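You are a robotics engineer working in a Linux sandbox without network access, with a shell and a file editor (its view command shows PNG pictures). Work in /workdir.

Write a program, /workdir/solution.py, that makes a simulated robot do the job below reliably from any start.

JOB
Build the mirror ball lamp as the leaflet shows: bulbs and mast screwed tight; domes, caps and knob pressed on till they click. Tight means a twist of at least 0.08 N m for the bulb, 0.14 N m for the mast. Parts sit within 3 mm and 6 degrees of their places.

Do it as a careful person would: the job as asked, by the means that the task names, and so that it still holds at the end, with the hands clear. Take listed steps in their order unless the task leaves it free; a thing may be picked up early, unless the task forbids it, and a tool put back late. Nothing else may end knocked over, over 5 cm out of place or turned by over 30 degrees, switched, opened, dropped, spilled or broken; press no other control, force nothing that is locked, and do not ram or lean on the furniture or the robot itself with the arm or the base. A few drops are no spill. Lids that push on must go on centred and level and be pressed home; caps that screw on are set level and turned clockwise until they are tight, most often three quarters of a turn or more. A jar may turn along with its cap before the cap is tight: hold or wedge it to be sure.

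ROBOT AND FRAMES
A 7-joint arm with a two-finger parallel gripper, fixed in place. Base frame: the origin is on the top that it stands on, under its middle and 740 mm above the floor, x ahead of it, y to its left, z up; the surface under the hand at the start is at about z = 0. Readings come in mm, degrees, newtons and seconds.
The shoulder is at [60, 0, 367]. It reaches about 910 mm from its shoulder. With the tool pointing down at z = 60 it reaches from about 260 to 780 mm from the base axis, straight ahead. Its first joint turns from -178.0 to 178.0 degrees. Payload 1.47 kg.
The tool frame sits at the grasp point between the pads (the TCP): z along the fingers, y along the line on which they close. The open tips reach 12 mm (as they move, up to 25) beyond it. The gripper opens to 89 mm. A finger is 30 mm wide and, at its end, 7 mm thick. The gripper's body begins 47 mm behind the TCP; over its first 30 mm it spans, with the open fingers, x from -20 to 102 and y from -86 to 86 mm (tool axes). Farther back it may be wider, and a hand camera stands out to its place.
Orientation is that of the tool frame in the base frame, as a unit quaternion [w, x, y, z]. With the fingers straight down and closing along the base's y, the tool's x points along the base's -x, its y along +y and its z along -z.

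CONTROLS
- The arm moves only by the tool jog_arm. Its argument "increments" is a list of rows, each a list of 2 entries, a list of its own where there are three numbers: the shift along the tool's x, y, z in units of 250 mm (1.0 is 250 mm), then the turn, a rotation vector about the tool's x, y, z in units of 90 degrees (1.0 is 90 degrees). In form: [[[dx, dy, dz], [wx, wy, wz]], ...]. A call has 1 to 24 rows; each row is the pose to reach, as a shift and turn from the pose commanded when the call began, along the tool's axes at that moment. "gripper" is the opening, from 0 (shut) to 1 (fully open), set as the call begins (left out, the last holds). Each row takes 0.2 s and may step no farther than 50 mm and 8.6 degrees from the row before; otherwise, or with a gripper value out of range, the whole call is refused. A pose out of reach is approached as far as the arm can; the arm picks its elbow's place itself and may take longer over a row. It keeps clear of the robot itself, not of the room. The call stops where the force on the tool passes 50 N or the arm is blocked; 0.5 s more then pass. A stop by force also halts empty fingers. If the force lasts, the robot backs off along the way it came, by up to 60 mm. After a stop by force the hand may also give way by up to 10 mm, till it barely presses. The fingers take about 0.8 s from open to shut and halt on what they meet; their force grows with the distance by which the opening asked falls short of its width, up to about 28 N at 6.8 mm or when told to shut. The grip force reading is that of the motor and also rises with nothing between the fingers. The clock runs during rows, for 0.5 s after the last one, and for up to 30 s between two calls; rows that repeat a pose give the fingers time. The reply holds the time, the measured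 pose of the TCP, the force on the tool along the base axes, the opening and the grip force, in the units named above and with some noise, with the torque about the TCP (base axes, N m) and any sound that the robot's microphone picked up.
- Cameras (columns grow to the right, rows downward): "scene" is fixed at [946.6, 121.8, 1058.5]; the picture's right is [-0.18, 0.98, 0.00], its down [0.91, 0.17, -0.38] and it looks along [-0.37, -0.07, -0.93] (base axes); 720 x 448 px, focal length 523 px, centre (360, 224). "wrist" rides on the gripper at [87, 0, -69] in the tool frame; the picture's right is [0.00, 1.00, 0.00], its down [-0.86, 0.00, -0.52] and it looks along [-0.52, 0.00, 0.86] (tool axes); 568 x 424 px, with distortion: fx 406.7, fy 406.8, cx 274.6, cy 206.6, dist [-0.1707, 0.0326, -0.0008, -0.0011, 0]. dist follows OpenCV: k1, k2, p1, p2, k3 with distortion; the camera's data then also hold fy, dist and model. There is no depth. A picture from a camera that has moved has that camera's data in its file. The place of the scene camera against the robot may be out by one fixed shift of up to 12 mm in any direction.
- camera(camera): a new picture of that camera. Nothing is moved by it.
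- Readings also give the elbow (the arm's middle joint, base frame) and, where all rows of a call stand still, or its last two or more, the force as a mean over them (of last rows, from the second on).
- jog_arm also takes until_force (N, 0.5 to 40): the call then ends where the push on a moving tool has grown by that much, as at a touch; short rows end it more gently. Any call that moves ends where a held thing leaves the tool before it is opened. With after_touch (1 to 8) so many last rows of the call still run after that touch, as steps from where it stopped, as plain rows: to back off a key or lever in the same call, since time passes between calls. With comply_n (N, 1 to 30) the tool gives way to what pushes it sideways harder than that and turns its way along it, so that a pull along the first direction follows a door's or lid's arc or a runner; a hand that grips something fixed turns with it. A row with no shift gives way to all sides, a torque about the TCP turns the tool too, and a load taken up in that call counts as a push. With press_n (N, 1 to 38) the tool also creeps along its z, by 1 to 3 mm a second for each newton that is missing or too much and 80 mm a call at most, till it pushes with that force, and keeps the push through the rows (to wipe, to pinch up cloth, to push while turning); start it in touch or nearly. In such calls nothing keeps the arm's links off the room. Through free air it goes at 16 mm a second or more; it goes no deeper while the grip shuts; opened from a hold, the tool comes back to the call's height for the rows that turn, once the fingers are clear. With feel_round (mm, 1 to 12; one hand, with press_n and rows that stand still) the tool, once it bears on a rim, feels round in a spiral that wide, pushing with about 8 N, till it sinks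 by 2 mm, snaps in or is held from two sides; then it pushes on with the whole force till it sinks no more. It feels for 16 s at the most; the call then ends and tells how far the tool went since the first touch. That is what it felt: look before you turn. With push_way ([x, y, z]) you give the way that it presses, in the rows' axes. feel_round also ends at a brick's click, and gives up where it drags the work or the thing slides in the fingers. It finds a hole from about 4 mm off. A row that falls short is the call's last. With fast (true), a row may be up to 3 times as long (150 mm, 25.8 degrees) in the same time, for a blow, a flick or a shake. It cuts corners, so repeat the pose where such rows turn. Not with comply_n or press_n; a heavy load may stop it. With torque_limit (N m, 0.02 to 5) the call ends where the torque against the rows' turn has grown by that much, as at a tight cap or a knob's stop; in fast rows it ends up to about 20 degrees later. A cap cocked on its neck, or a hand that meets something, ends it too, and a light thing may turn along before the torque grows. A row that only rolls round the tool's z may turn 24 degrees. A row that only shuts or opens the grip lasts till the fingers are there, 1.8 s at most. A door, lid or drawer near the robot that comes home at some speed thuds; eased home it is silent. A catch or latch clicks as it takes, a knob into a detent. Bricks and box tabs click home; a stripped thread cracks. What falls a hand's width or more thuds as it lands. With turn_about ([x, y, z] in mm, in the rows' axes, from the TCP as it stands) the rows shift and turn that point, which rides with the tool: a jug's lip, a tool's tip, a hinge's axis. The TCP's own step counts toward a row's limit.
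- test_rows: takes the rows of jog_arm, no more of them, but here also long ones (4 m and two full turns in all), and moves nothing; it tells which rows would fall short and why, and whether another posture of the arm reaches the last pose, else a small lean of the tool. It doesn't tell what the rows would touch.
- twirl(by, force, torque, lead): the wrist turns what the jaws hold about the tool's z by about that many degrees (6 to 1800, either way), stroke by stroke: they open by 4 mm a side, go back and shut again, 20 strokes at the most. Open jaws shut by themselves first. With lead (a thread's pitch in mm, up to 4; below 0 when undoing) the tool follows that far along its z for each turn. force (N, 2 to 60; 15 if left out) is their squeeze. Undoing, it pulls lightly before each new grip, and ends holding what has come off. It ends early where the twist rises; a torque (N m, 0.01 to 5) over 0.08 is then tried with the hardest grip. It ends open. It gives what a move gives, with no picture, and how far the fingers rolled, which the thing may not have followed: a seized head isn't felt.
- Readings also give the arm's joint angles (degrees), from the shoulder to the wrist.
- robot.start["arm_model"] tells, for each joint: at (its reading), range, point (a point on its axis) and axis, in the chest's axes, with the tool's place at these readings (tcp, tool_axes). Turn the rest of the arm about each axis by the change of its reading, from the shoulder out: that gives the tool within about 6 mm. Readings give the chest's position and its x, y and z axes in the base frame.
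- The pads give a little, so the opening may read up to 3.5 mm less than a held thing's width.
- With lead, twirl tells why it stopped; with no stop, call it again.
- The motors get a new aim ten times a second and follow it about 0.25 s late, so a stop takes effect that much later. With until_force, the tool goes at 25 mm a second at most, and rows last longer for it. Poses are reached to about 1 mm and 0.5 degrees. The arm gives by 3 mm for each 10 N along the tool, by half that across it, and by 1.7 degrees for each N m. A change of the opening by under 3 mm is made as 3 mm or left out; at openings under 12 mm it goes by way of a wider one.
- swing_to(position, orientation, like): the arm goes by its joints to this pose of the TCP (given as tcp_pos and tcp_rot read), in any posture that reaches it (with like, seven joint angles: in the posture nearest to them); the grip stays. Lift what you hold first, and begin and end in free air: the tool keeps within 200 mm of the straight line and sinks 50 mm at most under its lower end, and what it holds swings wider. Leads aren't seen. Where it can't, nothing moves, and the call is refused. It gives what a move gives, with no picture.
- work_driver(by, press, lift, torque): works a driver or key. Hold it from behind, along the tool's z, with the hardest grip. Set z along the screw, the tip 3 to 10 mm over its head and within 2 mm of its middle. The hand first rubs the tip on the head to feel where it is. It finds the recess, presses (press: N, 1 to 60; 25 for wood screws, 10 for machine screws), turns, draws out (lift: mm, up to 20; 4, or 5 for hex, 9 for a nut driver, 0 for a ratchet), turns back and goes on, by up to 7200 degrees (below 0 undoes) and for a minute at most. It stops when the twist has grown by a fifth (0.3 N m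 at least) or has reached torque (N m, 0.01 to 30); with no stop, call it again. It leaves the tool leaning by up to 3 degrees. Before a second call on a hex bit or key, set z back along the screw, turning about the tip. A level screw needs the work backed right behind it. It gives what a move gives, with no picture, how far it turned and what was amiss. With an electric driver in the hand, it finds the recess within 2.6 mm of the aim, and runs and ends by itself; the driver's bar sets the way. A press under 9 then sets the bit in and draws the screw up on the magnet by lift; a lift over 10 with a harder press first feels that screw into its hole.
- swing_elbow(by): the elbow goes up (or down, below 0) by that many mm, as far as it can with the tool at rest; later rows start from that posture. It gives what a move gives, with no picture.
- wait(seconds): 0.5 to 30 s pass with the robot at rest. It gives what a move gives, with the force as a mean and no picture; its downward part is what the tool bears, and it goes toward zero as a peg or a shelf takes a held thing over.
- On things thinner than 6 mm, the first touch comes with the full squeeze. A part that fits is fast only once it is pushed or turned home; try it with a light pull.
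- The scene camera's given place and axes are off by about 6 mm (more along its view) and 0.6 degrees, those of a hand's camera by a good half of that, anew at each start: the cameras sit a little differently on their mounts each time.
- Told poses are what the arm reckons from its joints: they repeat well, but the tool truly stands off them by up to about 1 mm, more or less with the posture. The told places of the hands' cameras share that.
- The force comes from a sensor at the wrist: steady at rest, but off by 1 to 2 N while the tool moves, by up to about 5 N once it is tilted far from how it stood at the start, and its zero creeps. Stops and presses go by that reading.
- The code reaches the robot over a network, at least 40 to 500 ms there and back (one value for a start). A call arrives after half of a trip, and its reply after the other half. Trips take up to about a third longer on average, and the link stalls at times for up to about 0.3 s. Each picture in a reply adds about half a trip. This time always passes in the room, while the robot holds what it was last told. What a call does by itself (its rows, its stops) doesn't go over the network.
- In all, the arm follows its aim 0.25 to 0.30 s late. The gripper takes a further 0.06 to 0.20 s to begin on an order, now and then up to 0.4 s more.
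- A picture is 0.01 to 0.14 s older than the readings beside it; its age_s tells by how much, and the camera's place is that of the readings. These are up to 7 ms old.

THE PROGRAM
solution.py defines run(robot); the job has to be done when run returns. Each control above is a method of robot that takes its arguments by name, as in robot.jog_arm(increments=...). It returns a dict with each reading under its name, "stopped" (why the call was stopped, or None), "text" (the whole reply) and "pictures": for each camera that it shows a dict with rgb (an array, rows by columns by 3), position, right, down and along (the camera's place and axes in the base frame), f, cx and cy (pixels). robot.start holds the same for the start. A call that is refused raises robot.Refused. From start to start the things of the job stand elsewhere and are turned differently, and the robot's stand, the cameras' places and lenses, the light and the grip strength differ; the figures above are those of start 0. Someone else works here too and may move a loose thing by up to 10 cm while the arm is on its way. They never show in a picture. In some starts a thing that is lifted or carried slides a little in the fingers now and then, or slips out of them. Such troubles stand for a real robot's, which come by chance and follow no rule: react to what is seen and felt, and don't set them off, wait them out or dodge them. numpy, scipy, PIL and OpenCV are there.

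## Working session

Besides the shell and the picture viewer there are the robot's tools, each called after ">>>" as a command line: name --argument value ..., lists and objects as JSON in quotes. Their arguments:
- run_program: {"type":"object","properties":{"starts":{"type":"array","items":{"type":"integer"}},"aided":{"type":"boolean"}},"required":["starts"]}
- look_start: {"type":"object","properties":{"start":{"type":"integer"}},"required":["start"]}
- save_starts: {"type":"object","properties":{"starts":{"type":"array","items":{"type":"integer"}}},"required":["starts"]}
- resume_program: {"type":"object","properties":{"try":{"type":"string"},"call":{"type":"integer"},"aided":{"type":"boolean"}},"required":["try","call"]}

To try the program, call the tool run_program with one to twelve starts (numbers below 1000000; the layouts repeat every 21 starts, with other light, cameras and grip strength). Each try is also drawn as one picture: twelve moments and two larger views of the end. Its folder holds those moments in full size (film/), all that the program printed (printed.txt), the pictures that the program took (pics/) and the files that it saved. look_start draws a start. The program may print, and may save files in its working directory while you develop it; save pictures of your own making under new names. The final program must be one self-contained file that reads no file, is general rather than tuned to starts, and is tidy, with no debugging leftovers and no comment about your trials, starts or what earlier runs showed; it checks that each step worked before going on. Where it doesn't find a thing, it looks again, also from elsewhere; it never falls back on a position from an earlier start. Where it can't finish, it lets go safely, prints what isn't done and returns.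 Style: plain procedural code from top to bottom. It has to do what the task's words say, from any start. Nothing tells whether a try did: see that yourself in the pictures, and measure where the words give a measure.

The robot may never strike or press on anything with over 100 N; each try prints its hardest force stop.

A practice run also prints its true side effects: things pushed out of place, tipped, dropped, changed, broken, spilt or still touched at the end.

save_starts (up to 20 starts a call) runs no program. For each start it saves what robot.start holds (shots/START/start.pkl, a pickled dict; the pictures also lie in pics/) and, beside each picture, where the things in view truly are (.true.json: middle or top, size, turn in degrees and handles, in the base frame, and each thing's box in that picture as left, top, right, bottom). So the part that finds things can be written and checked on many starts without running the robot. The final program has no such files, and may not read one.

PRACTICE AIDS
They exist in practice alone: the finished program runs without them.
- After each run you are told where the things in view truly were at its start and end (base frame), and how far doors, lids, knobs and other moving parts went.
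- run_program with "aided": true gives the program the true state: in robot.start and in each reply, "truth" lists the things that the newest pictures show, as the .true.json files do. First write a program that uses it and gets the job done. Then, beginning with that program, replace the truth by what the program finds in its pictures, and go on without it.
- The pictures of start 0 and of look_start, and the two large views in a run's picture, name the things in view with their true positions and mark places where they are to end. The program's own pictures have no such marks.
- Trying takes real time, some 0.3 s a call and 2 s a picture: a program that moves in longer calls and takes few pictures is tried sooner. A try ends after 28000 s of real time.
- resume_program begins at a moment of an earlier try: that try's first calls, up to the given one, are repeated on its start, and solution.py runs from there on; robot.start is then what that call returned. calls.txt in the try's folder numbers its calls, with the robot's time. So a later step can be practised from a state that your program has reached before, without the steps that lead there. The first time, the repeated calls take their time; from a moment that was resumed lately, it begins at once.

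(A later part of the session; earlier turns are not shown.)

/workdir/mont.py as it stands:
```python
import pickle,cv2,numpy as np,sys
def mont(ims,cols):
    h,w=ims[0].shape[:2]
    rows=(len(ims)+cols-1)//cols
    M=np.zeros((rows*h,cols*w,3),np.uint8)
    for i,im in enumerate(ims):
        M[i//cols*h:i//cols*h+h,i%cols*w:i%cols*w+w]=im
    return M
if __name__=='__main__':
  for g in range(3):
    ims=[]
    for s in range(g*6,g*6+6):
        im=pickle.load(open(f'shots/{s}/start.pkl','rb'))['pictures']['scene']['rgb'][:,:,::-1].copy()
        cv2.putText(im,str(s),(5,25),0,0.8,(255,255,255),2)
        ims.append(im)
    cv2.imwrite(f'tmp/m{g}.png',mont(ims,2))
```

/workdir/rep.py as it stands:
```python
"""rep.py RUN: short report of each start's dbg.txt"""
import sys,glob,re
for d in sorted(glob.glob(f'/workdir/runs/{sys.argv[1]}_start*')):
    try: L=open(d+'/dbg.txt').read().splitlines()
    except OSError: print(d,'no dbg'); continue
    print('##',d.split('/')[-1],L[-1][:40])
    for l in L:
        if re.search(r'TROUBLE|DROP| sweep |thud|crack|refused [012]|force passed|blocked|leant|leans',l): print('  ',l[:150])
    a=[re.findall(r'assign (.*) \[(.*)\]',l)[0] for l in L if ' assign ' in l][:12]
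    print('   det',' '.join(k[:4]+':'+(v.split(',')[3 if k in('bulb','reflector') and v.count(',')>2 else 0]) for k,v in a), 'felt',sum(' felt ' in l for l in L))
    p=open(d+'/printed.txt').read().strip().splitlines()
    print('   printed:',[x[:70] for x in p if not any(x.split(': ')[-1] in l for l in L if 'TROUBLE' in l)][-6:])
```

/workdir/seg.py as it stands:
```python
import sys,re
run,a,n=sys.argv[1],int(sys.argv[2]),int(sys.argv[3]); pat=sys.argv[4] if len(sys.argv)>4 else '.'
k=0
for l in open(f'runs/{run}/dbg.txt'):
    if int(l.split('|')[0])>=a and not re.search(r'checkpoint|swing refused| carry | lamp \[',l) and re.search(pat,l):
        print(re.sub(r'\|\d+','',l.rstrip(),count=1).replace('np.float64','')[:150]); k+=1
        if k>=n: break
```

```bash
cd /workdir; cat src/a_head.py src/b_parts.py src/h_planning.py
```

```text
"""Builds the mirror ball lamp in the order of its leaflet.

Every part is a body of revolution. It is found by matching its outline in the pictures, stood upright where it lies,
taken from above, measured again between the fingers, and set on the lamp by sight and by feel.
Lengths are in mm, angles in degrees, forces in newtons. A pose is a 4 x 4 matrix.
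"""
import functools
import itertools
import math

import cv2
import numpy as np
from scipy.sparse.csgraph import dijkstra
from scipy.spatial import ConvexHull
from scipy.spatial.transform import Rotation

UP = np.array([0.0, 0.0, 1.0])

# What the program knows about the robot and the room at the moment.
state = {}


class Trouble(Exception):
    """A step did not go as planned; the caller looks again and retries."""


# ---------------------------------------------------------------- geometry

def unit(v):
    v = np.asarray(v, float)
    return v / np.sqrt((v * v).sum(axis=-1, keepdims=True) + 1e-24)


def turn(axis, degrees):
    return Rotation.from_rotvec(unit(axis) * np.radians(degrees)).as_matrix()


def heading(degrees):
    return np.array([np.cos(np.radians(degrees)), np.sin(np.radians(degrees)), 0.0])


def pose(position, axes=np.eye(3)):
    result = np.eye(4)
    result[:3, :3], result[:3, 3] = axes, position
    return result


def axes_from(z, x=None):
    """Axes with this z, and an x as near to the given one as can be."""
    z = unit(z)
    if x is None:
        x = UP if abs(z[2]) < 0.7 else heading(0)
    x = unit(x - z * (x @ z))
    return np.array([x, z[[1, 2, 0]] * x[[2, 0, 1]] - z[[2, 0, 1]] * x[[1, 2, 0]], z]).T


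def inverse(frame):
    return pose(-frame[:3, :3].T @ frame[:3, 3], frame[:3, :3].T)


def apply(frame, points):
    return np.asarray(points, float) @ frame[:3, :3].T + frame[:3, 3]


def shifted(frame, shift):
    result = np.array(frame)
    result[..., :3, 3] += shift
    return result


def angle_between(a, b):
    return np.degrees(np.arccos(np.clip(np.sum(unit(a) * unit(b), axis=-1), -1, 1)))


def turn_vector(axes):
    return np.degrees(Rotation.from_matrix(axes).as_rotvec())


def turn_matrix(vector):
    return Rotation.from_rotvec(np.radians(vector)).as_matrix()


def swing_onto(a, b):
    """The shortest turn that takes direction a to direction b."""
    axis = np.cross(unit(a), unit(b))
    return turn(axis, angle_between(a, b)) if np.linalg.norm(axis) > 1e-9 else np.eye(3)


# ---------------------------------------------------------------- the kit

# Each part's frame has its origin in the middle of its foot and z along its axis, pointing up in the finished lamp.
# outline: (radius, height) from foot to top; grip: the heights between which the fingers may take it;
# pinches: other such heights, which only serve to get it out of a tight spot or to stand it up;
# mouth: radius of the opening in its foot; bore: (radius, height) of a hole that shows from above;
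# way: the heights of its foot over the table where it meets the lamp, where the hand lets it go, and in the end;
# clicks: it has to be pressed on; faint: how well it still matches from a side where it mirrors the table.
DOME = dict(outline=[(25, 0), (25, 60), (23.2, 66.8), (18.3, 72.2), (9.2, 74.8)], grip=(25, 60), count=1, mouth=23.2,
            pinches=[(0, 24)], way=(106, 41.5, 40.3), clicks=True, faint=0.3)
PARTS = {
    "fuse": dict(outline=[(3.1, 0), (3.1, 32)], grip=(20, 32), count=1, colour="white", way=(55, 46, 40.3)),
    "fuse top": dict(outline=[(3.1, 0), (3.1, 3)], count=0, colour="white"),  # What shows of a fuse in its holder.
    "knob": dict(outline=[(10.5, 0), (10.5, 17), (9.5, 18.5)], grip=(0, 17), count=1, colour="grey", mouth=3.6,
                 way=(55, 44, 43), clicks=True),
    "fuse cap": dict(outline=[(12, 0), (12, 26.5)], grip=(0, 26), count=1, colour="orange", mouth=8.6,
                     way=(72.5, 50, 48.8), clicks=True),
    "reflector": dict(outline=[(19.4, 0), (19.4, 15)], grip=(0, 15), count=4, colour="grey", mouth=11.4,
                      bore=(11.4, 2), way=(64.5, 48, 48)),
    "bulb": dict(outline=[(3.2, 0), (6.3, 2.7), (6.5, 16.8), (12.8, 30.2), (12.8, 50), (9.2, 55.2), (4, 57.8)],
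                 grip=(30.5, 49.5), count=4, colour="grey", way=(64.5, 55.3, 48.3)),
    "mast": dict(outline=[(15, 0), (15, 21), (7, 21), (7, 45), (3, 45), (3, 160)], grip=(24, 45), count=1,
                 pinches=[(0, 21)], colour="grey", way=(60, 51.3, 48)),
    "blue dome": dict(DOME, colour="blue"),
    "green dome": dict(DOME, colour="green"),
    "yellow dome": dict(DOME, colour="yellow"),
    "red dome": dict(DOME, colour="red"),
    "collar": dict(outline=[(16, 0), (16, 13)], grip=(0, 13), count=1, colour="yellow", mouth=3.5, bore=(3.5, 12),
                   way=(208, 147, 92.5)),
    "ball": dict(outline=[(12, 0), (20, 4), (32.5, 15), (38.2, 27.5), (39, 38), (38.2, 47.3), (32.3, 60.5),
                          (20.3, 71.5), (10, 75), (10, 90)], grip=(76, 90), count=1, colour="grey", mouth=3.5,
                 pinches=[(28, 48)], bore=(3.5, 90), way=(208, 105, 105), faint=0.42),
    "top cap": dict(outline=[(8, 0), (8, 16), (7, 17.5)], grip=(0, 17), count=1, colour="purple", mouth=3.6,
                    way=(208, 198, 197), clicks=True),
}
MAST_NUT = (0, 21)
BALL_MIDDLE = 38.0

# Places on the lamp's base, in its own frame.
SOCKETS = {"blue": (-70, 55), "green": (70, 55), "yellow": (70, -55), "red": (-70, -55)}
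HOLDER, SHAFT, STUD = (0, 68), (0, -68), (0, 0)
PLATE_HALF, PLATE_TOP, SOCKET_TOP = (110, 95), 40.3, 64.5

# The steps of the leaflet: which part goes where.
STEPS = ([("fuse", HOLDER), ("knob", SHAFT), ("fuse cap", HOLDER)]
         + [(kind, spot) for kind in ("reflector", "bulb") for spot in SOCKETS.values()] + [("mast", STUD)]
         + [(f"{colour} dome", spot) for colour, spot in SOCKETS.items()]
         + [("collar", STUD), ("ball", STUD), ("top cap", STUD)])

# The wooden rack, in a frame under the fuse's hole.
RACK_HOLES = [(-61 - 58.0 * i, 0) for i in range(4)]
RACK_MIDDLE, RACK_HALF, RACK_TOP = -117.5, (142.5, 25.0), 18.0

FLOORS = {"lamp": PLATE_TOP, "rack": RACK_TOP}  # What else than the table a part may fall on.

# The plate of the robot's stand, and the pole on it.
STAND_MIDDLE, STAND_HALF, STAND_POLE = (-17.5, 42), (152.5, 170), (-130, 170)

# The leaflet leans back from its lower edge.
LEAFLET_HALF_WIDTH, LEAFLET_BACK, LEAFLET_TOP = 211.0, 149.0, 259.0


def length_of(kind):
    return PARTS[kind]["outline"][-1][1]


def radius_of(kind, height=None):
    """The part's radius at these heights (0 beyond its ends), or its largest."""
    radii, heights = np.array(PARTS[kind]["outline"], float).T
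    return radii.max() if height is None else np.interp(height, heights + 1e-3 * np.arange(len(radii)), radii, 0, 0)


def grip_width(kind, grip=None):
    return 2 * radius_of(kind, np.mean(grip or PARTS[kind]["grip"]))


def grip_point(kind, frame):
    return apply(frame, UP * np.mean(PARTS[kind]["grip"]))


def middle_of(kind, frame):
    return apply(frame, [0, 0, length_of(kind) / 2])


def resting_pose(kind, spot, rise, yaw):
    """The part on the table with its middle over spot, its axis pointing to yaw and rising by that angle."""
    up, along = np.sin(np.radians(rise)), np.cos(np.radians(rise))
    axis = heading(yaw) * along + UP * up
    outline = np.array(PARTS[kind]["outline"][2 if kind == "bulb" and 0 < rise < 45 else 0:], float)
    foot = np.array([spot[0], spot[1], 0.0]) - axis * [1, 1, 0] * length_of(kind) / 2
    return pose(foot + UP * (outline[:, 0] * along - outline[:, 1] * up).max(), axes_from(axis))


def resting_rises(kind, fallen):
    """The slopes of the axis at which a part is laid out, or may come to rest after a fall."""
    if kind == "bulb":
        return [-2, 22]
    if kind == "mast":
        return [-4.3, 90]
    if kind == "fuse":
        return [0, 90]
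    if not fallen:
        return [90, 0] if "dome" in kind else [90]
    return [90, 0] if kind == "collar" else [90, -28] if kind == "ball" else [90, 0, -90]


def leaning_rises(kind):
    """The slopes at which it may lean on something else."""
    return [] if kind in ("ball", "fuse") else [-16, 10, 22] if kind == "mast" else [-60, -30, 30, 60]


# ---------------------------------------------------------------- choosing grasps and ways to set down

BACK = 80.0  # How far the empty hand stands off a part when it looks at it.
LIFT = UP * 60  # How a part is lifted off the table.
PAD_HALF_WIDTH, PAD_LENGTH = 15.0, 36.0
THIN = 8.0  # Only the very tips or corners of the fingers get round a thinner part where it lies.

# A plan to take a part holds its cost, the thing, the tool's pose in the part's frame before the fingers shut (grasp)
# and after (grip), the width between the fingers then, their opening before, the joint angles behind the part,
# and the shift that lifts it.
NO_PLAN = dict(cost=np.inf)


def spun(frames, step=15):
    """These poses, each turned about its own z in steps."""
    turns = np.array([pose([0, 0, 0], turn(UP, angle)) for angle in range(0, 360, step)])
    return (np.reshape(frames, (-1, 1, 4, 4)) @ turns).reshape(-1, 4, 4)


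def grips_of(kind, grip):
    """Ways to hold a part between these heights: tool poses in the part's frame, their slants and their costs.

    The slant is the angle between the fingers and the part's axis; below 0 the camera is on the side of its foot.
    """
    (low, high), width = grip, grip_width(kind, grip)
    slants, sides, depths = (grid.ravel() for grid in np.meshgrid(
        np.arange(-180, 180, 10), (-13, -10, -7, 0, 7, 10, 13), (1.2, 2.5, 4, 7, 11, 16, 22)))
    axes = Rotation.from_euler("Y", slants[:, None] + 180, degrees=True).as_matrix()
    middles = np.column_stack([sides, 0 * sides, tip_depth(width) - depths])
    grips = np.tile(np.eye(4), (len(axes), 1, 1))
    grips[:, :3, :3], grips[:, :3, 3] = axes, UP * (low + high) / 2 - np.einsum("nab,nb->na", axes, middles)
    line = middles[:, None] + axes[:, None, 2] * np.linspace(-0.5, 0.5, 21)[:, None] * (high - low)
    behind = tip_depth(width) - line[..., 2]
    touching = ((np.abs(line[..., 0]) < PAD_HALF_WIDTH - 2) & (behind > 1) & (behind < PAD_LENGTH)).mean(axis=1)
    costs = 4 * (1 - touching) ** 2 + (sides / 8) ** 2 + 3 / depths + depths / 60
    hand = hand_balls(width + 6)
    hand[:, 3] += 7 * (hand[:, 2] < -60)
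    usable = clearance(place_balls(grips, hand), [dict(kind=kind, pose=np.eye(4))], table=False) > 2
    usable &= np.where(np.abs(sides) > 10, (width < THIN) & (depths < 2), touching > 0.45)
    usable &= (sides == 0) | (np.abs(np.sin(np.radians(slants))) > 0.3)
    return grips[usable], slants[usable], costs[usable]


def rate(tools, shut, opening, things, lift):
    """Rates tool poses at which the fingers shut or open. The hand must be free there, along the lift and behind.

    Gives the joint angles at the pose, at the end of the lift and behind it, and the costs.
    """
    joints, costs = np.zeros((len(tools), 3, 7)), np.full(len(tools), np.inf)
    narrow, wide = hand_balls(shut), hand_balls(opening)
    balls = place_balls(tools, np.vstack([narrow, wide]))
    live = np.flatnonzero((balls[..., 2] - balls[..., 3]).min(axis=1) > 1.3)
    gaps = np.minimum(clearance(balls[live], things, table=False), stand_clearance(balls[live]) - 8)
    live, gaps = live[gaps > 0.8], gaps[gaps > 0.8]
    if not len(live):
        return joints, costs
    tools = tools[live]
    at, free = postures(tools)
    joints[live, 0], strain = at, posture_cost(at)
    for i, (way, hand) in enumerate([(lift, narrow), (-BACK * tools[:, :3, 2], wide)]):
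        joints[live, i + 1], reached = solve_joints(shifted(tools, way), at, rounds=12, settle=0)
        free &= reached
        strain = np.maximum(strain, posture_cost(joints[live, i + 1]))
        for share in (0.2, 0.5, 1):
            passing = place_balls(shifted(tools, way * share)[free], hand)
            gaps[free] = np.minimum(gaps[free], np.minimum(clearance(passing, things), stand_clearance(passing) - 8))
    body = place_balls(tools[free], wide[wide[:, 3] > 10])
    arm = arm_clearance(joints[live[free]].reshape(-1, 7), things).reshape(-1, 3).min(axis=1)
    roomy = np.minimum(clearance(body, things), arm - 12)
    total = strain[free] + 6 / (np.abs(gaps[free]) + 1) + 12 / (np.abs(roomy) + 2)
    costs[live[free]] = np.where((roomy > 2) & (gaps[free] > 0.8), total, np.inf)
    return joints, costs


def tilt_cost(tools):
    """Small where the fingers point down, close along the table, and the camera looks down."""
    tilt = angle_between(tools[:, :3, 2], -UP)
    sight = angle_between(tools[:, :3, :3] @ state["camera_mount"][:3, 2], -UP)
    costs = (tilt / 45) ** 2 + (np.maximum(sight - 50, 0) / 25) ** 2 + (tools[:, 2, 1] / 0.2) ** 2
    return np.where((tilt < 95) & (np.abs(tools[:, 2, 1]) < 0.6), costs, np.inf)


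def rate_places(thing, grip, width, places, lift):
    """Rates these poses of a part that is held in this grip."""
    joints, costs = rate(places @ grip, width, width + 11, obstacles([thing]), lift)
    return joints, costs + tilt_cost(places @ grip)


def way_out(thing):
    """How a part is taken off its place: straight up, or along the table if the robot's stand overhangs it."""
    body = place_balls(thing["pose"][None], part_balls(thing["kind"]))
    if stand_clearance(body + np.outer([0.3, 0.6, 1], [*LIFT, 0])[:, None]).min() > 10:
        return LIFT
    ways = np.array([[*heading(yaw) * 70 + UP * 4, 0] for yaw in range(0, 360, 15)])[:, None]
    room = np.min([clearance(body + ways * share, obstacles([thing]), table=False) for share in (0.5, 1)], axis=0)
    return ways[np.minimum(stand_clearance(body + ways + [0, 0, 40, 0]), 3 * room).argmax(), 0, :3]


def rate_grasps(thing, grips, width):
    """For each grip the best way to take the part so, as a plan."""
    grasps = (spun(np.eye(4)) @ grips[:, None]).reshape(-1, 4, 4)
    tools = thing["pose"] @ grasps
    tilts = tilt_cost(tools)
    usable = np.flatnonzero(tilts < tilts.min() + 10)
    plans, lift = [NO_PLAN] * len(grips), way_out(thing)
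    for spare, extra in ((18, 0), (7, 1.5)):
        opening = min(max(width + spare, 16), FULL_OPENING)
        joints, costs = rate(tools[usable], width, opening, obstacles([thing]), lift)
        costs += tilts[usable] + extra + np.abs(joints[:, 2] - state["joints"]).max(axis=1) / 400
        for i, cost, behind in zip(usable, costs, joints[:, 2]):
            if cost < plans[i // 24]["cost"]:
                plans[i // 24] = dict(cost=cost, thing=thing, grasp=grasps[i], grip=grips[i // 24], width=width,
                                      opening=opening, behind=behind, lift=lift)
    return plans


def plan_grasp(thing, places, lift, grip=None):
    """The best way to take a part that also serves to bring it to one of the places."""
    kind, width = thing["kind"], grip_width(thing["kind"], grip)
    grips, slants, costs = grips_of(kind, grip or PARTS[kind]["grip"])
    # The camera tells how a part sits between the fingers best from aslant above a bulb, and from the side of a fuse.
    costs += 4 * ((kind == "bulb") & (slants < 55) | (kind == "fuse") & (np.abs(slants - 45) < 30))
    fingers = np.vstack([hand_balls(width), hand_balls(width + 11)])
    fingers = fingers[fingers[:, 2] > -15]
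    least_place = np.full(len(grips), np.inf)
    for place in places[::5]:
        free = clearance(place_balls(place @ grips, fingers), obstacles([thing])) > 1.5
        least_place[free] = np.minimum(least_place, tilt_cost(place @ grips))[free]
    least_take = np.min([tilt_cost(frame @ grips) for frame in spun(thing["pose"])], axis=0)
    bounds = costs + least_place + least_take
    order = np.argsort(bounds)[:np.isfinite(bounds).sum()]
    best, tried = NO_PLAN, []
    for batch in np.array_split(order, len(order) // 20 + 1):
        if not len(batch) or bounds[batch[0]] + 1.5 > best["cost"]:
            break
        for i, plan in zip(batch, rate_grasps(thing, grips[batch], width)):
            if costs[i] + plan["cost"] + least_place[i] + 0.7 < best["cost"] and tried.count(slants[i]) < 3:
                tried.append(slants[i])
                cost = costs[i] + plan["cost"] + rate_places(thing, grips[i], width, places, lift)[1].min()
                if cost < best["cost"]:
                    best = dict(plan, cost=cost, places=places)
    return best


def end_grips(kind):
    """Ways to hold a short part by its two ends, and their costs. A wide mouth gives the fingers a poor hold."""
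    length, mouth = length_of(kind), PARTS[kind].get("mouth", 0)
    sides, depths, yaws = (grid.ravel() for grid in np.meshgrid((-8, -4, 0, 4, 8), (3, 5, 8, 14), (0, 180)))
    across = pose([0, 0, length / 2], [[0, 0, -1], [-1, 0, 0], [0, 1, 0]])
    grips = [across @ pose([side, 0, depth - tip_depth(length)], turn(UP, yaw))
             for side, depth, yaw in zip(sides, depths, yaws)]
    return np.array(grips), 2 + (sides / 8) ** 2 + (3 + mouth) / depths + depths / 60 + 4 * (mouth > PAD_HALF_WIDTH)


def toppled_ball(thing):
    return thing["kind"] == "ball" and thing["pose"][2, 2] < 0.5


def grip_zones(thing):
    """The heights between which a part may be taken in order to move it; a toppled ball only round its belly."""
    part = PARTS[thing["kind"]]
    return [part["grip"]] * (not toppled_ball(thing)) + part.get("pinches", [])


def plan_pinch(thing):
    """A grasp that only gets a part out of a tight spot.

    It may be askew or graze the part: the fingers then straighten the part and push it into their middle.
    """
    kind, others, lift = thing["kind"], obstacles([thing]), way_out(thing)
    families = [(*grips_of(kind, grip)[::2], grip_width(kind, grip), (0, -10, 10, -20, 20, -30, 30))
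                for grip in grip_zones(thing)]
    if length_of(kind) < FULL_OPENING - 10:
        families.append((*end_grips(kind), length_of(kind), (0, -8, 8)))
    level = axes_from(UP, thing["pose"][:3, 2] + [1e-3, 0, 0])
    pivot = inverse(thing["pose"]) @ pose(grip_point(kind, thing["pose"]), level)
    best = NO_PLAN
    for grips, grip_costs, width, yaws in families:
        for yaw, aside in itertools.product(yaws, (0, -2.5, 2.5, -5, 5)):
            skew = pivot @ pose([0, aside, 0], turn(UP, yaw)) @ inverse(pivot)
            body = place_balls((thing["pose"] @ skew)[None], part_balls(kind))
            if (yaw or aside) and clearance(body, others, table=False)[0] < 0:
                continue
            grasps = (spun(skew, 10) @ grips[:, None]).reshape(-1, 4, 4)
            tools = thing["pose"] @ grasps
            costs = np.repeat(grip_costs, 36) + tilt_cost(tools) + abs(yaw) / 10 + abs(aside) / 5
            for spare in (14, 9, 5):
                opening = min(max(width + spare, 16), FULL_OPENING)
                tips = hand_balls(opening)
                tips = tips[(tips[:, 3] < 4) | (tips[:, 3] == 7)]
                usable = np.flatnonzero(costs < min(best["cost"] - 2 - 12 / spare, costs.min() + 7))
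                usable = usable[clearance(place_balls(tools[usable], tips), others) > 0.8]
                graze = np.maximum(1 - clearance(place_balls(tools[usable], tips), [thing]), 0)
                totals = costs[usable] + 12 / spare + np.where(graze < 3.5, 2 * graze, np.inf)
                order = np.argsort(totals)[:np.isfinite(totals).sum()]
                order = np.r_[order[:80], order[80::len(order) // 80 + 1]]
                joints, strains = rate(tools[usable[order]], width, opening, others, lift)
                for i, cost, behind in zip(usable[order], totals[order] + strains, joints[:, 2]):
                    if cost < best["cost"]:
                        best = dict(cost=cost, thing=thing, grasp=grasps[i], grip=grips[i // 36], width=width,
                                    opening=opening, behind=behind, lift=lift)
                        DBG['pinch'] = (yaw, aside, spare, width, float(graze[usable == i][0]))  # DBG
    return best


def places_on_lamp(kind, spot):
    """The poses at which the hand may let a part go on the lamp, and the lift above them at which it has to arrive."""
    meets, low, _ = PARTS[kind]["way"]
    return spun(state["lamp"]["pose"] @ pose([*spot, low])), UP * (meets - low + 30)


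def free_spots(thing):
    """A few spots on the table that have much room round them and are easy to reach."""
    cells = state["table"][over_table(state["table"], -90)]
    probes = np.vstack([[0, 0, 15], circle((0, 0, 15), 55, 8)[0], circle((0, 0, 150), 110, 8)[0]])
    balls = np.pad(cells[:, None] + probes, ((0, 0), (0, 0), (0, 1)))
    room = np.minimum(clearance(balls, obstacles([thing]), table=False), stand_clearance(balls))
    scores = (np.minimum(room, 60) - ((np.hypot(cells[:, 0], cells[:, 1]) - 470) / 30) ** 2
              - np.linalg.norm(cells - state["lamp"]["pose"][:3, 3], axis=1) / 60)
    spots = []
    for _ in range(2):
        spots.append(cells[scores.argmax()])
        scores[np.linalg.norm(cells - spots[-1], axis=1) < 100] = -np.inf
    return spots


def places_on_table(thing, rise):
    """Poses at which a part may be set down on the table with its axis at this rise.

    A part that lies is turned so that a hand that leans toward its top can take it again.
    """
    kind, spots = thing["kind"], free_spots(thing)
    if rise == 90:
        return spun([resting_pose(kind, spot, rise, 0) for spot in spots])
    ways = list(itertools.product(spots, range(0, 360, 30)))
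    hands = [pose(spot + UP * 50, axes_from(-UP - 0.7 * heading(yaw), heading(yaw))) for spot, yaw in ways]
    costs = rate(np.array(hands), 50, 70, obstacles([thing]), LIFT)[1]
    handy = [way for way, cost in zip(ways, costs) if cost <= np.median(costs)]
    return spun([resting_pose(kind, spot, rise, yaw) for spot, yaw in handy], 180)
```

```bash
cd /workdir; python3 seg.py 041_start152 670 60 | cut -c1-260; echo ------; grep -n "slipped" runs/041_start156/dbg.txt | head; python3 rep.py 041 | cut -c1-220
```

```text
671 held ball foot [-0.25,-0.91,-0.62] turn 0.35 [0.86,0.75,0.58,0.49,0.56,0.71,0.2,0.17] err -
678    . z 207.0 F [0.9,0.5,1.2] T [0.02,-0.04,-0.01] w 18.5 {'stopped': 'row 6: touch'}
678 down [-0.8,-0.8,104.3] [1.1,0.4,1.9]
681 seated ball [-0.02,0.55,0.78] [0.69,0.95,1.0] err -
681 ===== top cap c3.0/sl-0/tilt0/o18 756.2
684 refit top cap [-1.3,-1.2,-0.0] turn 0.01 score 0.97 of 0.75 err -
688 grip top cap 15.6 expected 16.0 F [0.0,0.0,1.0]
689 TROUBLE there is no way to set the top cap down
692 held top cap foot [-0.0,0.01,0.01] turn 0.0 [0.12,0.0,0.0,0.0,-0.02,-0.02,-0.06,-0.06] err -
695    . z 25.1 F [-0.3,0.1,1.3] T [-0.02,-0.02,-0.02] w 2.4 {'stopped': 'row 16: touch'}
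695 put top cap [-0.0,-0.2,-1.8] [-0.3,0.2,1.3]
697    . z 104.8 F [0.4,-0.3,0.1] T [0.04,0.04,-0.02] w 16.1 {'heard': 'thud'}
733 TROUBLE the top cap is not to be seen
766 TROUBLE the top cap is not to be seen
805 assign top cap []
805 TROUBLE the top cap is not to be seen
843 assign top cap []
843 assign top cap [0.19] [-52.1,-90.1,11.1] err -
843 TROUBLE the top cap is not to be seen
886 assign top cap []
886 assign top cap [0.25] [736.2,84.1,11.2] err -
886 assign top cap [0.24] [499.6,-156.3,10.1] err -
886 assign top cap [0.23] [604.5,-51.0,9.1] err -
886 TROUBLE the top cap is not to be seen
923 assign top cap []
923 assign top cap [0.16] [644.8,-7.5,12.3] err -
923 TROUBLE the top cap is not to be seen
966 assign top cap []
966 assign top cap [0.2] [601.5,-54.2,8.8] err -
966 assign top cap [0.17] [548.4,-103.7,11.2] err -
966 TROUBLE the top cap is not to be seen
1003 assign top cap []
1003 assign top cap [0.17] [521.9,-132.3,11.0] err -
1003 assign top cap [0.16] [649.9,-3.5,11.3] err -
1003 assign top cap [0.15] [534.7,-119.7,10.8] err -
1003 TROUBLE the top cap is not to be seen
1046 assign top cap []
1046 assign top cap [0.24] [582.7,-73.1,9.5] err -
1046 assign top cap [0.22] [607.9,-47.5,9.7] err -
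1046 assign top cap [0.12] [599.2,-56.3,9.8] err -
1046 TROUBLE the top cap is not to be seen
1083 assign top cap []
1083 assign top cap [0.19] [517.6,-136.7,10.7] err -
1083 assign top cap [0.18] [507.6,-146.7,10.7] err -
1083 assign top cap [0.17] [500.2,-153.7,11.2] err -
1083 TROUBLE the top cap is not to be seen
1126 assign top cap []
1126 assign top cap [0.24] [587.9,-67.7,9.5] err -
1126 assign top cap [0.18] [558.6,-93.6,11.0] err -
1126 assign top cap [0.17] [548.7,-103.3,11.3] err -
1126 TROUBLE the top cap is not to be seen
1163 assign top cap []
1163 assign top cap [0.2] [509.2,-144.5,11.0] err -
1163 assign top cap [0.18] [497.8,-155.8,11.2] err -
1163 assign top cap [0.17] [525.2,-128.3,11.0] err -
1163 TROUBLE the top cap is not to be seen
1206 assign top cap []
1206 TROUBLE the top cap is not to be seen
1243 assign top cap []
1243 assign top cap [0.18] [526.6,-127.3,11.2] err -
------
359:790|1587 TROUBLE the ball slipped out of the fingers
## 041_start147 755|1664 checkpoint end
   222|421 TROUBLE the bulb lies otherwise than it seemed
   314|722 TROUBLE the bulb does not go on
   det blue:0.73 gree:0.73 yell:0.76 red :0.78 ball:0.69 fuse:0.9 coll:0.94 top :0.94 mast:0.68 bulb:0.7 refl:0.78 knob:0.84 felt 4
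   printed: ['The lamp is built.']
## 041_start148 913|1876 checkpoint end
   279|561 TROUBLE the bulb does not go on
   324|637 TROUBLE the bulb does not go on
   368|713 TROUBLE the bulb does not go on
   det blue:0.67 gree:0.46 yell:0.6 red :0.71 ball:0.69 fuse:0.85 coll:0.76 top :0.9 mast:0.63 bulb:0.75 refl:0.69 knob:0.83 felt 11
   printed: ['The lamp is built.']
## 041_start152 1446|2923 checkpoint end
   307|772 TROUBLE the fingers met something on their way to the part
   627|1473 TROUBLE the fingers did not close on the collar
   689|1584 TROUBLE there is no way to set the top cap down
   697|1602    . z 104.8 F [0.4,-0.3,0.1] T [0.04,0.04,-0.02] w 16.1 {'heard': 'thud'}
   733|1665 TROUBLE the top cap is not to be seen
   766|1720 TROUBLE the top cap is not to be seen
   805|1789 TROUBLE the top cap is not to be seen
   843|1852 TROUBLE the top cap is not to be seen
   886|1927 TROUBLE the top cap is not to be seen
   923|1994 TROUBLE the top cap is not to be seen
   966|2069 TROUBLE the top cap is not to be seen
   1003|2136 TROUBLE the top cap is not to be seen
   1046|2214 TROUBLE the top cap is not to be seen
   1083|2278 TROUBLE the top cap is not to be seen
   1126|2356 TROUBLE the top cap is not to be seen
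   1163|2420 TROUBLE the top cap is not to be seen
   1206|2497 TROUBLE the top cap is not to be seen
   1243|2564 TROUBLE the top cap is not to be seen
   1286|2641 TROUBLE the top cap is not to be seen
   1323|2706 TROUBLE the top cap is not to be seen
   1366|2783 TROUBLE the top cap is not to be seen
   1403|2846 TROUBLE the top cap is not to be seen
   1446|2923 TROUBLE the top cap is not to be seen
   det blue:0.61 gree:0.71 yell:0.81 red :0.84 ball:0.69 fuse:0.9 coll:0.92 top :0.95 mast:0.73 bulb:0.73 refl:0.82 knob:0.85 felt 1
   printed: ['the top cap does not sit between the fingers as it should']
## 041_start155 694|1462 checkpoint end
   636|1368 TROUBLE the fingers did not close on the ball
   det blue:0.52 gree:0.65 yell:0.72 red :0.86 ball:0.77 fuse:0.89 coll:0.88 top :0.96 mast:0.61 bulb:0.77 refl:0.85 knob:0.84 felt 3
   printed: ['The lamp is built.']
## 041_start156 1665|3163 checkpoint end
   471|1097 swing refused 2 [78.8,13.6,-91.7,157.0,-34.0,17.0,-117.0] [70.0,13.9,-55.3,130.8,-33.8,69.4,13.6] it found no way there; nothing moved
   534|1189 TROUBLE the green dome can't be brought over its place
   789|1585    . z 293.5 F [-0.8,0.5,-0.2] T [-0.09,-0.13,0.01] w 0.0 {'stopped': 'the held thing left the tool','heard': 'thud'}
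   790|1587    . z 290.8 F [0.3,0.5,0.0] T [-0.07,0.04,0.0] w 0.0 {'stopped': 'the held thing left the tool','heard': 'thud,thud'}
   790|1587 TROUBLE the ball slipped out of the fingers
   823|1638 TROUBLE the ball is not to be seen
   856|1694 TROUBLE the ball is not to be seen
   894|1766 TROUBLE the ball is not to be seen
   938|1838 TROUBLE the ball is not to be seen
   990|1941 TROUBLE the ball is not to be seen
   1034|2010 TROUBLE the ball is not to be seen
   1087|2115 TROUBLE the ball is not to be seen
   1131|2180 TROUBLE the ball is not to be seen
   1184|2283 TROUBLE the ball is not to be seen
   1228|2352 TROUBLE the ball is not to be seen
   1281|2454 TROUBLE the ball is not to be seen
   1325|2524 TROUBLE the ball is not to be seen
   1386|2644 TROUBLE the ball is not to be seen
   1430|2731 TROUBLE the ball is not to be seen
   1472|2798 TROUBLE the ball is not to be seen
   1524|2904 TROUBLE the ball is not to be seen
   1568|2978 TROUBLE the ball is not to be seen
   1621|3089 TROUBLE the ball is not to be seen
   1665|3163 TROUBLE the ball is not to be seen
   det blue:0.64 gree:0.63 yell:0.69 red :0.68 ball:0.72 fuse:0.92 coll:0.94 top :0.94 mast:0.56 bulb:0.73 refl:0.77 knob:0.89 felt 2
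   printed: ['the green dome does not sit between the fingers as it should', 'Not done: ball, top cap']
## 041_start160 858|1827 checkpoint end
   265|527 TROUBLE the bulb is not where it was
   310|685 TROUBLE the fingers met something on their way to the part
   325|739 TROUBLE the fingers met something on their way to the part
   388|945 TROUBLE the fingers met something on their way to the part
   406|984 TROUBLE the fingers met something on their way to the part
   423|1019 TROUBLE the fingers met something on their way to the part
   457|1090 TROUBLE the bulb is not where it was
   564|1380 TROUBLE the blue dome is not where it was
   720|1609 TROUBLE the fingers met something on their way to the part
   det blue:0.55 gree:0.64 yell:0.64 red :0.71 ball:0.73 fuse:0.91 coll:0.91 top :0.96 mast:0.64 bulb:0.72 refl:0.76 knob:0.8 felt 0
   printed: ['The lamp is built.']
## 041_start161 826|1649 checkpoint end
   161|270 TROUBLE the fingers did not close on the reflector
   293|545 TROUBLE the bulb does not go on
   732|1499 TROUBLE the ball slipped out of the fingers
   det blue:0.64 gree:0.35 yell:0.61 red :0.61 ball:0.72 fuse:0.86 coll:0.87 top :0.93 mast:0.67 bulb:0.87 refl:0.8 knob:0.84 felt 2
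   printed: ['The lamp is built.']
## 041_start162 671|1434 checkpoint end
   det blue:0.67 gree:0.59 yell:0.68 red :0.62 ball:0.71 fuse:0.91 coll:0.93 top :0.95 mast:0.72 bulb:0.79 refl:0.77 knob:0.82 felt 1
   printed: ['The lamp is built.']
## 041_start165 829|1556 checkpoint end
   312|551 TROUBLE the bulb is not where it was
   343|594    . z 118.7 F [0.9,-0.5,-0.3] T [0.05,0.17,0.01] w 36.0 {'heard': 'thud'}
   351|606 TROUBLE the bulb is not seen in its place
   det blue:0.58 gree:0.74 yell:0.6 red :0.83 ball:0.74 fuse:0.88 coll:0.88 top :0.93 mast:0.71 bulb:0.81 refl:0.73 knob:0.87 felt 1
   printed: ['The lamp is built.']
## 041_start167 744|1473 checkpoint end
   568|1218 TROUBLE the yellow dome is not where it was
   det blue:0.55 gree:0.69 yell:0.77 red :0.81 ball:0.63 fuse:0.88 coll:0.9 top :0.96 mast:0.72 bulb:0.77 refl:0.77 knob:0.66 felt 2
   printed: ['The lamp is built.']
```

```bash
cd /workdir; ls runs/041_start152 | head -20; sed -n 684,700p runs/041_start152/calls.txt | cut -c1-420; echo; sed -n 780,794p runs/041_start156/calls.txt | cut -c1-420; cat src/z_dbg.py
```

```text
calls.txt
ckpt_1003.pkl
ckpt_1046.pkl
ckpt_1083.pkl
ckpt_1126.pkl
ckpt_1163.pkl
ckpt_1206.pkl
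ckpt_1243.pkl
ckpt_125.pkl
ckpt_1286.pkl
ckpt_1323.pkl
ckpt_1366.pkl
ckpt_1403.pkl
ckpt_1446.pkl
ckpt_146.pkl
ckpt_163.pkl
ckpt_183.pkl
ckpt_203.pkl
ckpt_237.pkl
ckpt_273.pkl
684 1579.7 s jog_arm
685 1581.0 s wait
686 1582.5 s jog_arm
687 1584.5 s jog_arm
688 1586.3 s swing_to
689 1589.3 s swing_to
690 1589.7 s camera
691 1591.3 s wait
692 1593.7 s jog_arm
693 1597.8 s jog_arm
694 1599.3 s jog_arm
695 1601.5 s jog_arm
696 1603.8 s swing_to
697 1604.1 s camera
698 1606.4 s swing_to
699 1606.8 s camera
700 1610.1 s swing_to

780 1578.1 s jog_arm
781 1579.2 s wait
782 1580.5 s jog_arm
783 1582.2 s jog_arm
784 1583.5 s swing_to
785 1585.1 s swing_to
786 1587.2 s wait
787 1588.8 s swing_to
788 1588.9 s camera
789 1591.2 s swing_to
790 1591.3 s camera
791 1594.8 s swing_to
792 1594.9 s camera
793 1596.7 s swing_to
794 1598.3 s swing_to
import pickle, time, os, base64
DBG = dict(log=[], t0=time.time(), clock=0, verbose=False, n=0, tag='', out=None)
def dbg(*a):
    line = f"{DBG['n']}|{DBG['clock']:.0f} " + ' '.join(str(np.round(x, 2 if np.abs(x).max() < 1.001 else 1).tolist() if isinstance(x, (np.ndarray, float, np.floating)) else x) for x in a).replace(', ', ',')
    if DBG['out'] is None: print(line, flush=True)
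    else: DBG['out'].write(line + '\n'); DBG['out'].flush()
def dbg_reply(reply):
    DBG['clock'] = reply['clock']
    extra = {k: (v.split(';')[0].replace('the force on the tool changed by as much as was asked', 'touch').replace('stopped in ', '') if k == 'stopped' else v) for k, v in reply.items() if k not in ('text', 'clock', 'tcp_pos', 'tcp_rot', 'ft_force', 'ft_torque', 'width', 'grasp_force', 'joint angles', 'elbow', "joints allow a turn about the tool's z of", 'chest position', 'chest axes', 'truth', 'pictures', 'arm_model', 'mean force', 'stops so far') and v is not None and not k.startswith('stopped in')}
    if extra or DBG['verbose']:
        dbg('   .', 'z', reply['tcp_pos'][2], 'F', reply['ft_force'], 'T', reply['ft_torque'], 'w', reply['width'], extra or '')
def dbg_picture(picture):
    if DBG['out'] is None: return
    e = dict(pic={k: v for k, v in picture.items() if k != 'rgb'}, png=cv2.imencode('.png', picture['rgb'])[1], tool=state['tool'], width=state['width'], joints=state['joints'], tag=DBG['tag'], n=DBG['n'], state=dbg_state(), truth=DBG.get('truth'))
    with open('views.pkl', 'ab') as f: pickle.dump(e, f)
def dbg_state():
    return dict(state)
def dbg_checkpoint(name):
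    if DBG['out'] is None: return
    dbg('checkpoint', name)
    pickle.dump((DBG['n'], dbg_state()), open(f"ckpt_{DBG['n']}.pkl", 'wb'))
class Counting:
    def __init__(self, robot):
        self.robot, self.start, self.Refused = robot, robot.start, robot.Refused
        DBG['out'] = open('dbg.txt', 'w')
    def __getattr__(self, name):
        def call(**k):
            DBG['n'] += 1
            r = getattr(self.robot, name)(**k)
            if 'truth' in r: DBG['truth'] = r['truth']
            DBG['text'] = r.get('text')
            return r
        return call
def dbg_restore(robot):
    if 'CKPT' not in globals(): return False
    DBG['n'], saved = pickle.loads(base64.b64decode(CKPT))
    state.update(saved)
    if 'empty_view' not in state:
        state['empty_view'] = dict(lens=np.array([[406.7, 0, 274.6], [0, 406.8, 206.6], [0, 0, 1]]), dist=[-0.17, 0.03, 0, 0, 0], hidden=np.pad(np.zeros((250, 508), bool), ((30, 144), (30, 30)), constant_values=1))
    for t in state['things']: t.setdefault('match', 0.7); t.setdefault('missed_at', []); t.setdefault('ends_known', not ('dome' in t['kind'] and t['pose'] is not None and abs(t['pose'][2, 2]) < .03))
    state.setdefault('swung', False)
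    if 'STOP' in globals(): del STEPS[STOP:]
    return True
def dbg_truth(spot, within=30):
    to_lamp = inverse(state['lamp']['pose'])
    dbg('truth', [(t['name'], np.round(apply(to_lamp, t['centre']), 1).tolist(), t['tilt'], t['foot_top_z']) for t in DBG.get('truth', []) if np.hypot(*apply(to_lamp, t['centre'])[:2] - spot) < within and t['name'] not in ('lamp base', 'reflector')])
def foot():
    return apply(inverse(state['lamp']['pose']), (state['tool'] @ state['in_hand'])[:3, 3])
def thing_of(kind, i=0):
    return [t for t in state['things'] if t['kind'] == kind and t['seat'] is None][i]
def plan_text(plan):
    if 'thing' not in plan: return 'NONE'
    g = plan['grip']; tool = plan['thing']['pose'] @ plan['grasp']
    slant = np.degrees(np.arctan2(-g[0, 2], -g[2, 2]))
    return 'c%.1f/sl%.0f/tilt%.0f/o%.0f' % (plan['cost'], slant, angle_between(tool[:3, 2], -UP), plan['opening'] - plan['width'])
def dbg_error(kind, frame):
    name = {'knob': 'speed knob', 'top cap': 'tip cap', 'ball': 'mirror ball'}.get(kind, kind)
    extra = length_of(kind) / 2
    c = [(np.array(t['centre']) - apply(frame, UP * extra), t['tilt']) for t in DBG.get('truth', []) if t['name'] == name]
    if not c: return '-'
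    d, tilt = min(c, key=lambda a: np.linalg.norm(a[0]))
    return f"{np.round(d, 1).tolist()} tilt {tilt}/{angle_between(frame[:3, 2], UP):.0f}"
```

```bash
cd /workdir; export PYTHONPATH=.:$PYTHONPATH; cat vw.py | head -40; cat vw2.py | head -60; ls runs/041_start152/film runs/041_start152/pics | head -30
```

```text
"""view saved views: vw.py run [tag-substring ...] -> tmp/o.png"""
import sys,pickle,numpy as np,cv2,glob
import sol as S
from mont import mont
def entries(run):
    p=f'/workdir/runs/{run}/views.pkl'; out=[]
    with open(p,'rb') as f:
        while True:
            try: out.append(pickle.load(f))
            except EOFError: return out
def view_of(e):
    S.state.update(e['state']); pic=dict(e['pic'],rgb=cv2.imdecode(e['png'],1))
    return S.make_view(pic,'wrist',S.place_balls(S.state['tool'][None],S.loaded_hand())[0])
if __name__=='__main__':
    E=entries(sys.argv[1]); ims=[]
    for e in E:
        if any(t in e['tag'] or t==str(e['n']) for t in sys.argv[2:]):
            im=cv2.imdecode(e['png'],1)[:,:,::-1].copy(); cv2.putText(im,f"{e['n']} {e['tag']}",(5,20),0,.6,(0,255,255),2); ims.append(im)
    cv2.imwrite('tmp/o.png',mont(ims,min(3,len(ims))))
    print(len(ims))
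"""vw2.py run:n run:n ... -> tmp/o.png (small)"""
import sys,cv2
from vw import entries
from mont import mont
ims=[]; C={}
for a in sys.argv[1:]:
    run,n=a.split(':'); 
    if run not in C: C={run:entries(run)}
    e=min(C[run],key=lambda e:abs(e['n']-int(n)))
    im=cv2.imdecode(e['png'],1)[:,:,::-1].copy(); cv2.putText(im,f"{run[9:]}:{e['n']} {e['tag']}",(5,20),0,.7,(0,255,255),2); ims.append(cv2.resize(im,None,fx=.75,fy=.75,interpolation=cv2.INTER_AREA))
cv2.imwrite('tmp/o.png',mont(ims,min(3,len(ims))))
runs/041_start152/film:
00_0s.png
01_54s.png
02_139s.png
03_219s.png
04_340s.png
05_570s.png
06_1065s.png
07_1311s.png
08_1615s.png
09_1990s.png
10_2448s.png
11_2927s.png

runs/041_start152/pics:
000_scene.json
000_scene.png
000_wrist.json
000_wrist.png
004_wrist.json
004_wrist.png
009_wrist.json
009_wrist.png
011_wrist.json
011_wrist.png
015_wrist.json
015_wrist.png
020_wrist.json
020_wrist.png
024_wrist.json
```

```bash
cd /workdir; export PYTHONPATH=.:$PYTHONPATH; python3 vw2.py 041_start152:684 041_start152:692 041_start152:699 041_start156:771 041_start156:776 041_start156:783; python3 seg.py 041_start156 760 22 | cut -c1-200
```

```text
760 refit collar [0.79,-0.1,-0.03] turn 0.01 score 0.89 of 0.75 err -
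764 grip collar 31.3 expected 32.0 F [-0.2,0.6,-0.1]
768 held collar foot [0.59,-0.49,-0.55] turn 0.42 [0.94,0.82,0.82,0.41,0.8,0.79,0.5,0.73] err -
775 down [0.2,-0.8,147.1] [1.0,-1.3,0.2]
778 seated collar [0.06,0.31,0.02] [0.95,1.0,0.49] err -
778 ===== ball c2.3/sl-0/tilt0/o18 411.8
782 refit ball [1.4,2.3,0.0] turn 0.2 score 0.67 of 0.72 err -
786 grip ball 20.0 expected 20.0 F [-0.4,0.8,-0.2]
789    . z 293.5 F [-0.8,0.5,-0.2] T [-0.09,-0.13,0.01] w 0.0 {'stopped': 'the held thing left the tool','heard': 'thud'}
790    . z 290.8 F [0.3,0.5,0.0] T [-0.07,0.04,0.0] w 0.0 {'stopped': 'the held thing left the tool','heard': 'thud,thud'}
790 TROUBLE the ball slipped out of the fingers
794 assign ball [0.21] [429.3,-333.0,42.0] err -
794 assign ball [0.16] [638.7,-127.0,41.8] err -
794 assign ball [0.16] [492.7,-269.6,42.0] err -
803 assign ball [0.11] [509.4,145.9,85.8] err -
803 assign ball [0.04] [455.9,69.6,85.3] err -
803 assign ball [0.03] [420.0,115.0,85.3] err -
823 assign ball [0.21] [41.0,383.4,42.5] err -
823 assign ball [0.21] [454.8,805.6,43.2] err -
823 assign ball [0.15] [716.4,-57.6,41.7] err -
823 TROUBLE the ball is not to be seen
832 assign ball [0.21] [497.1,156.1,78.7] err -
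```

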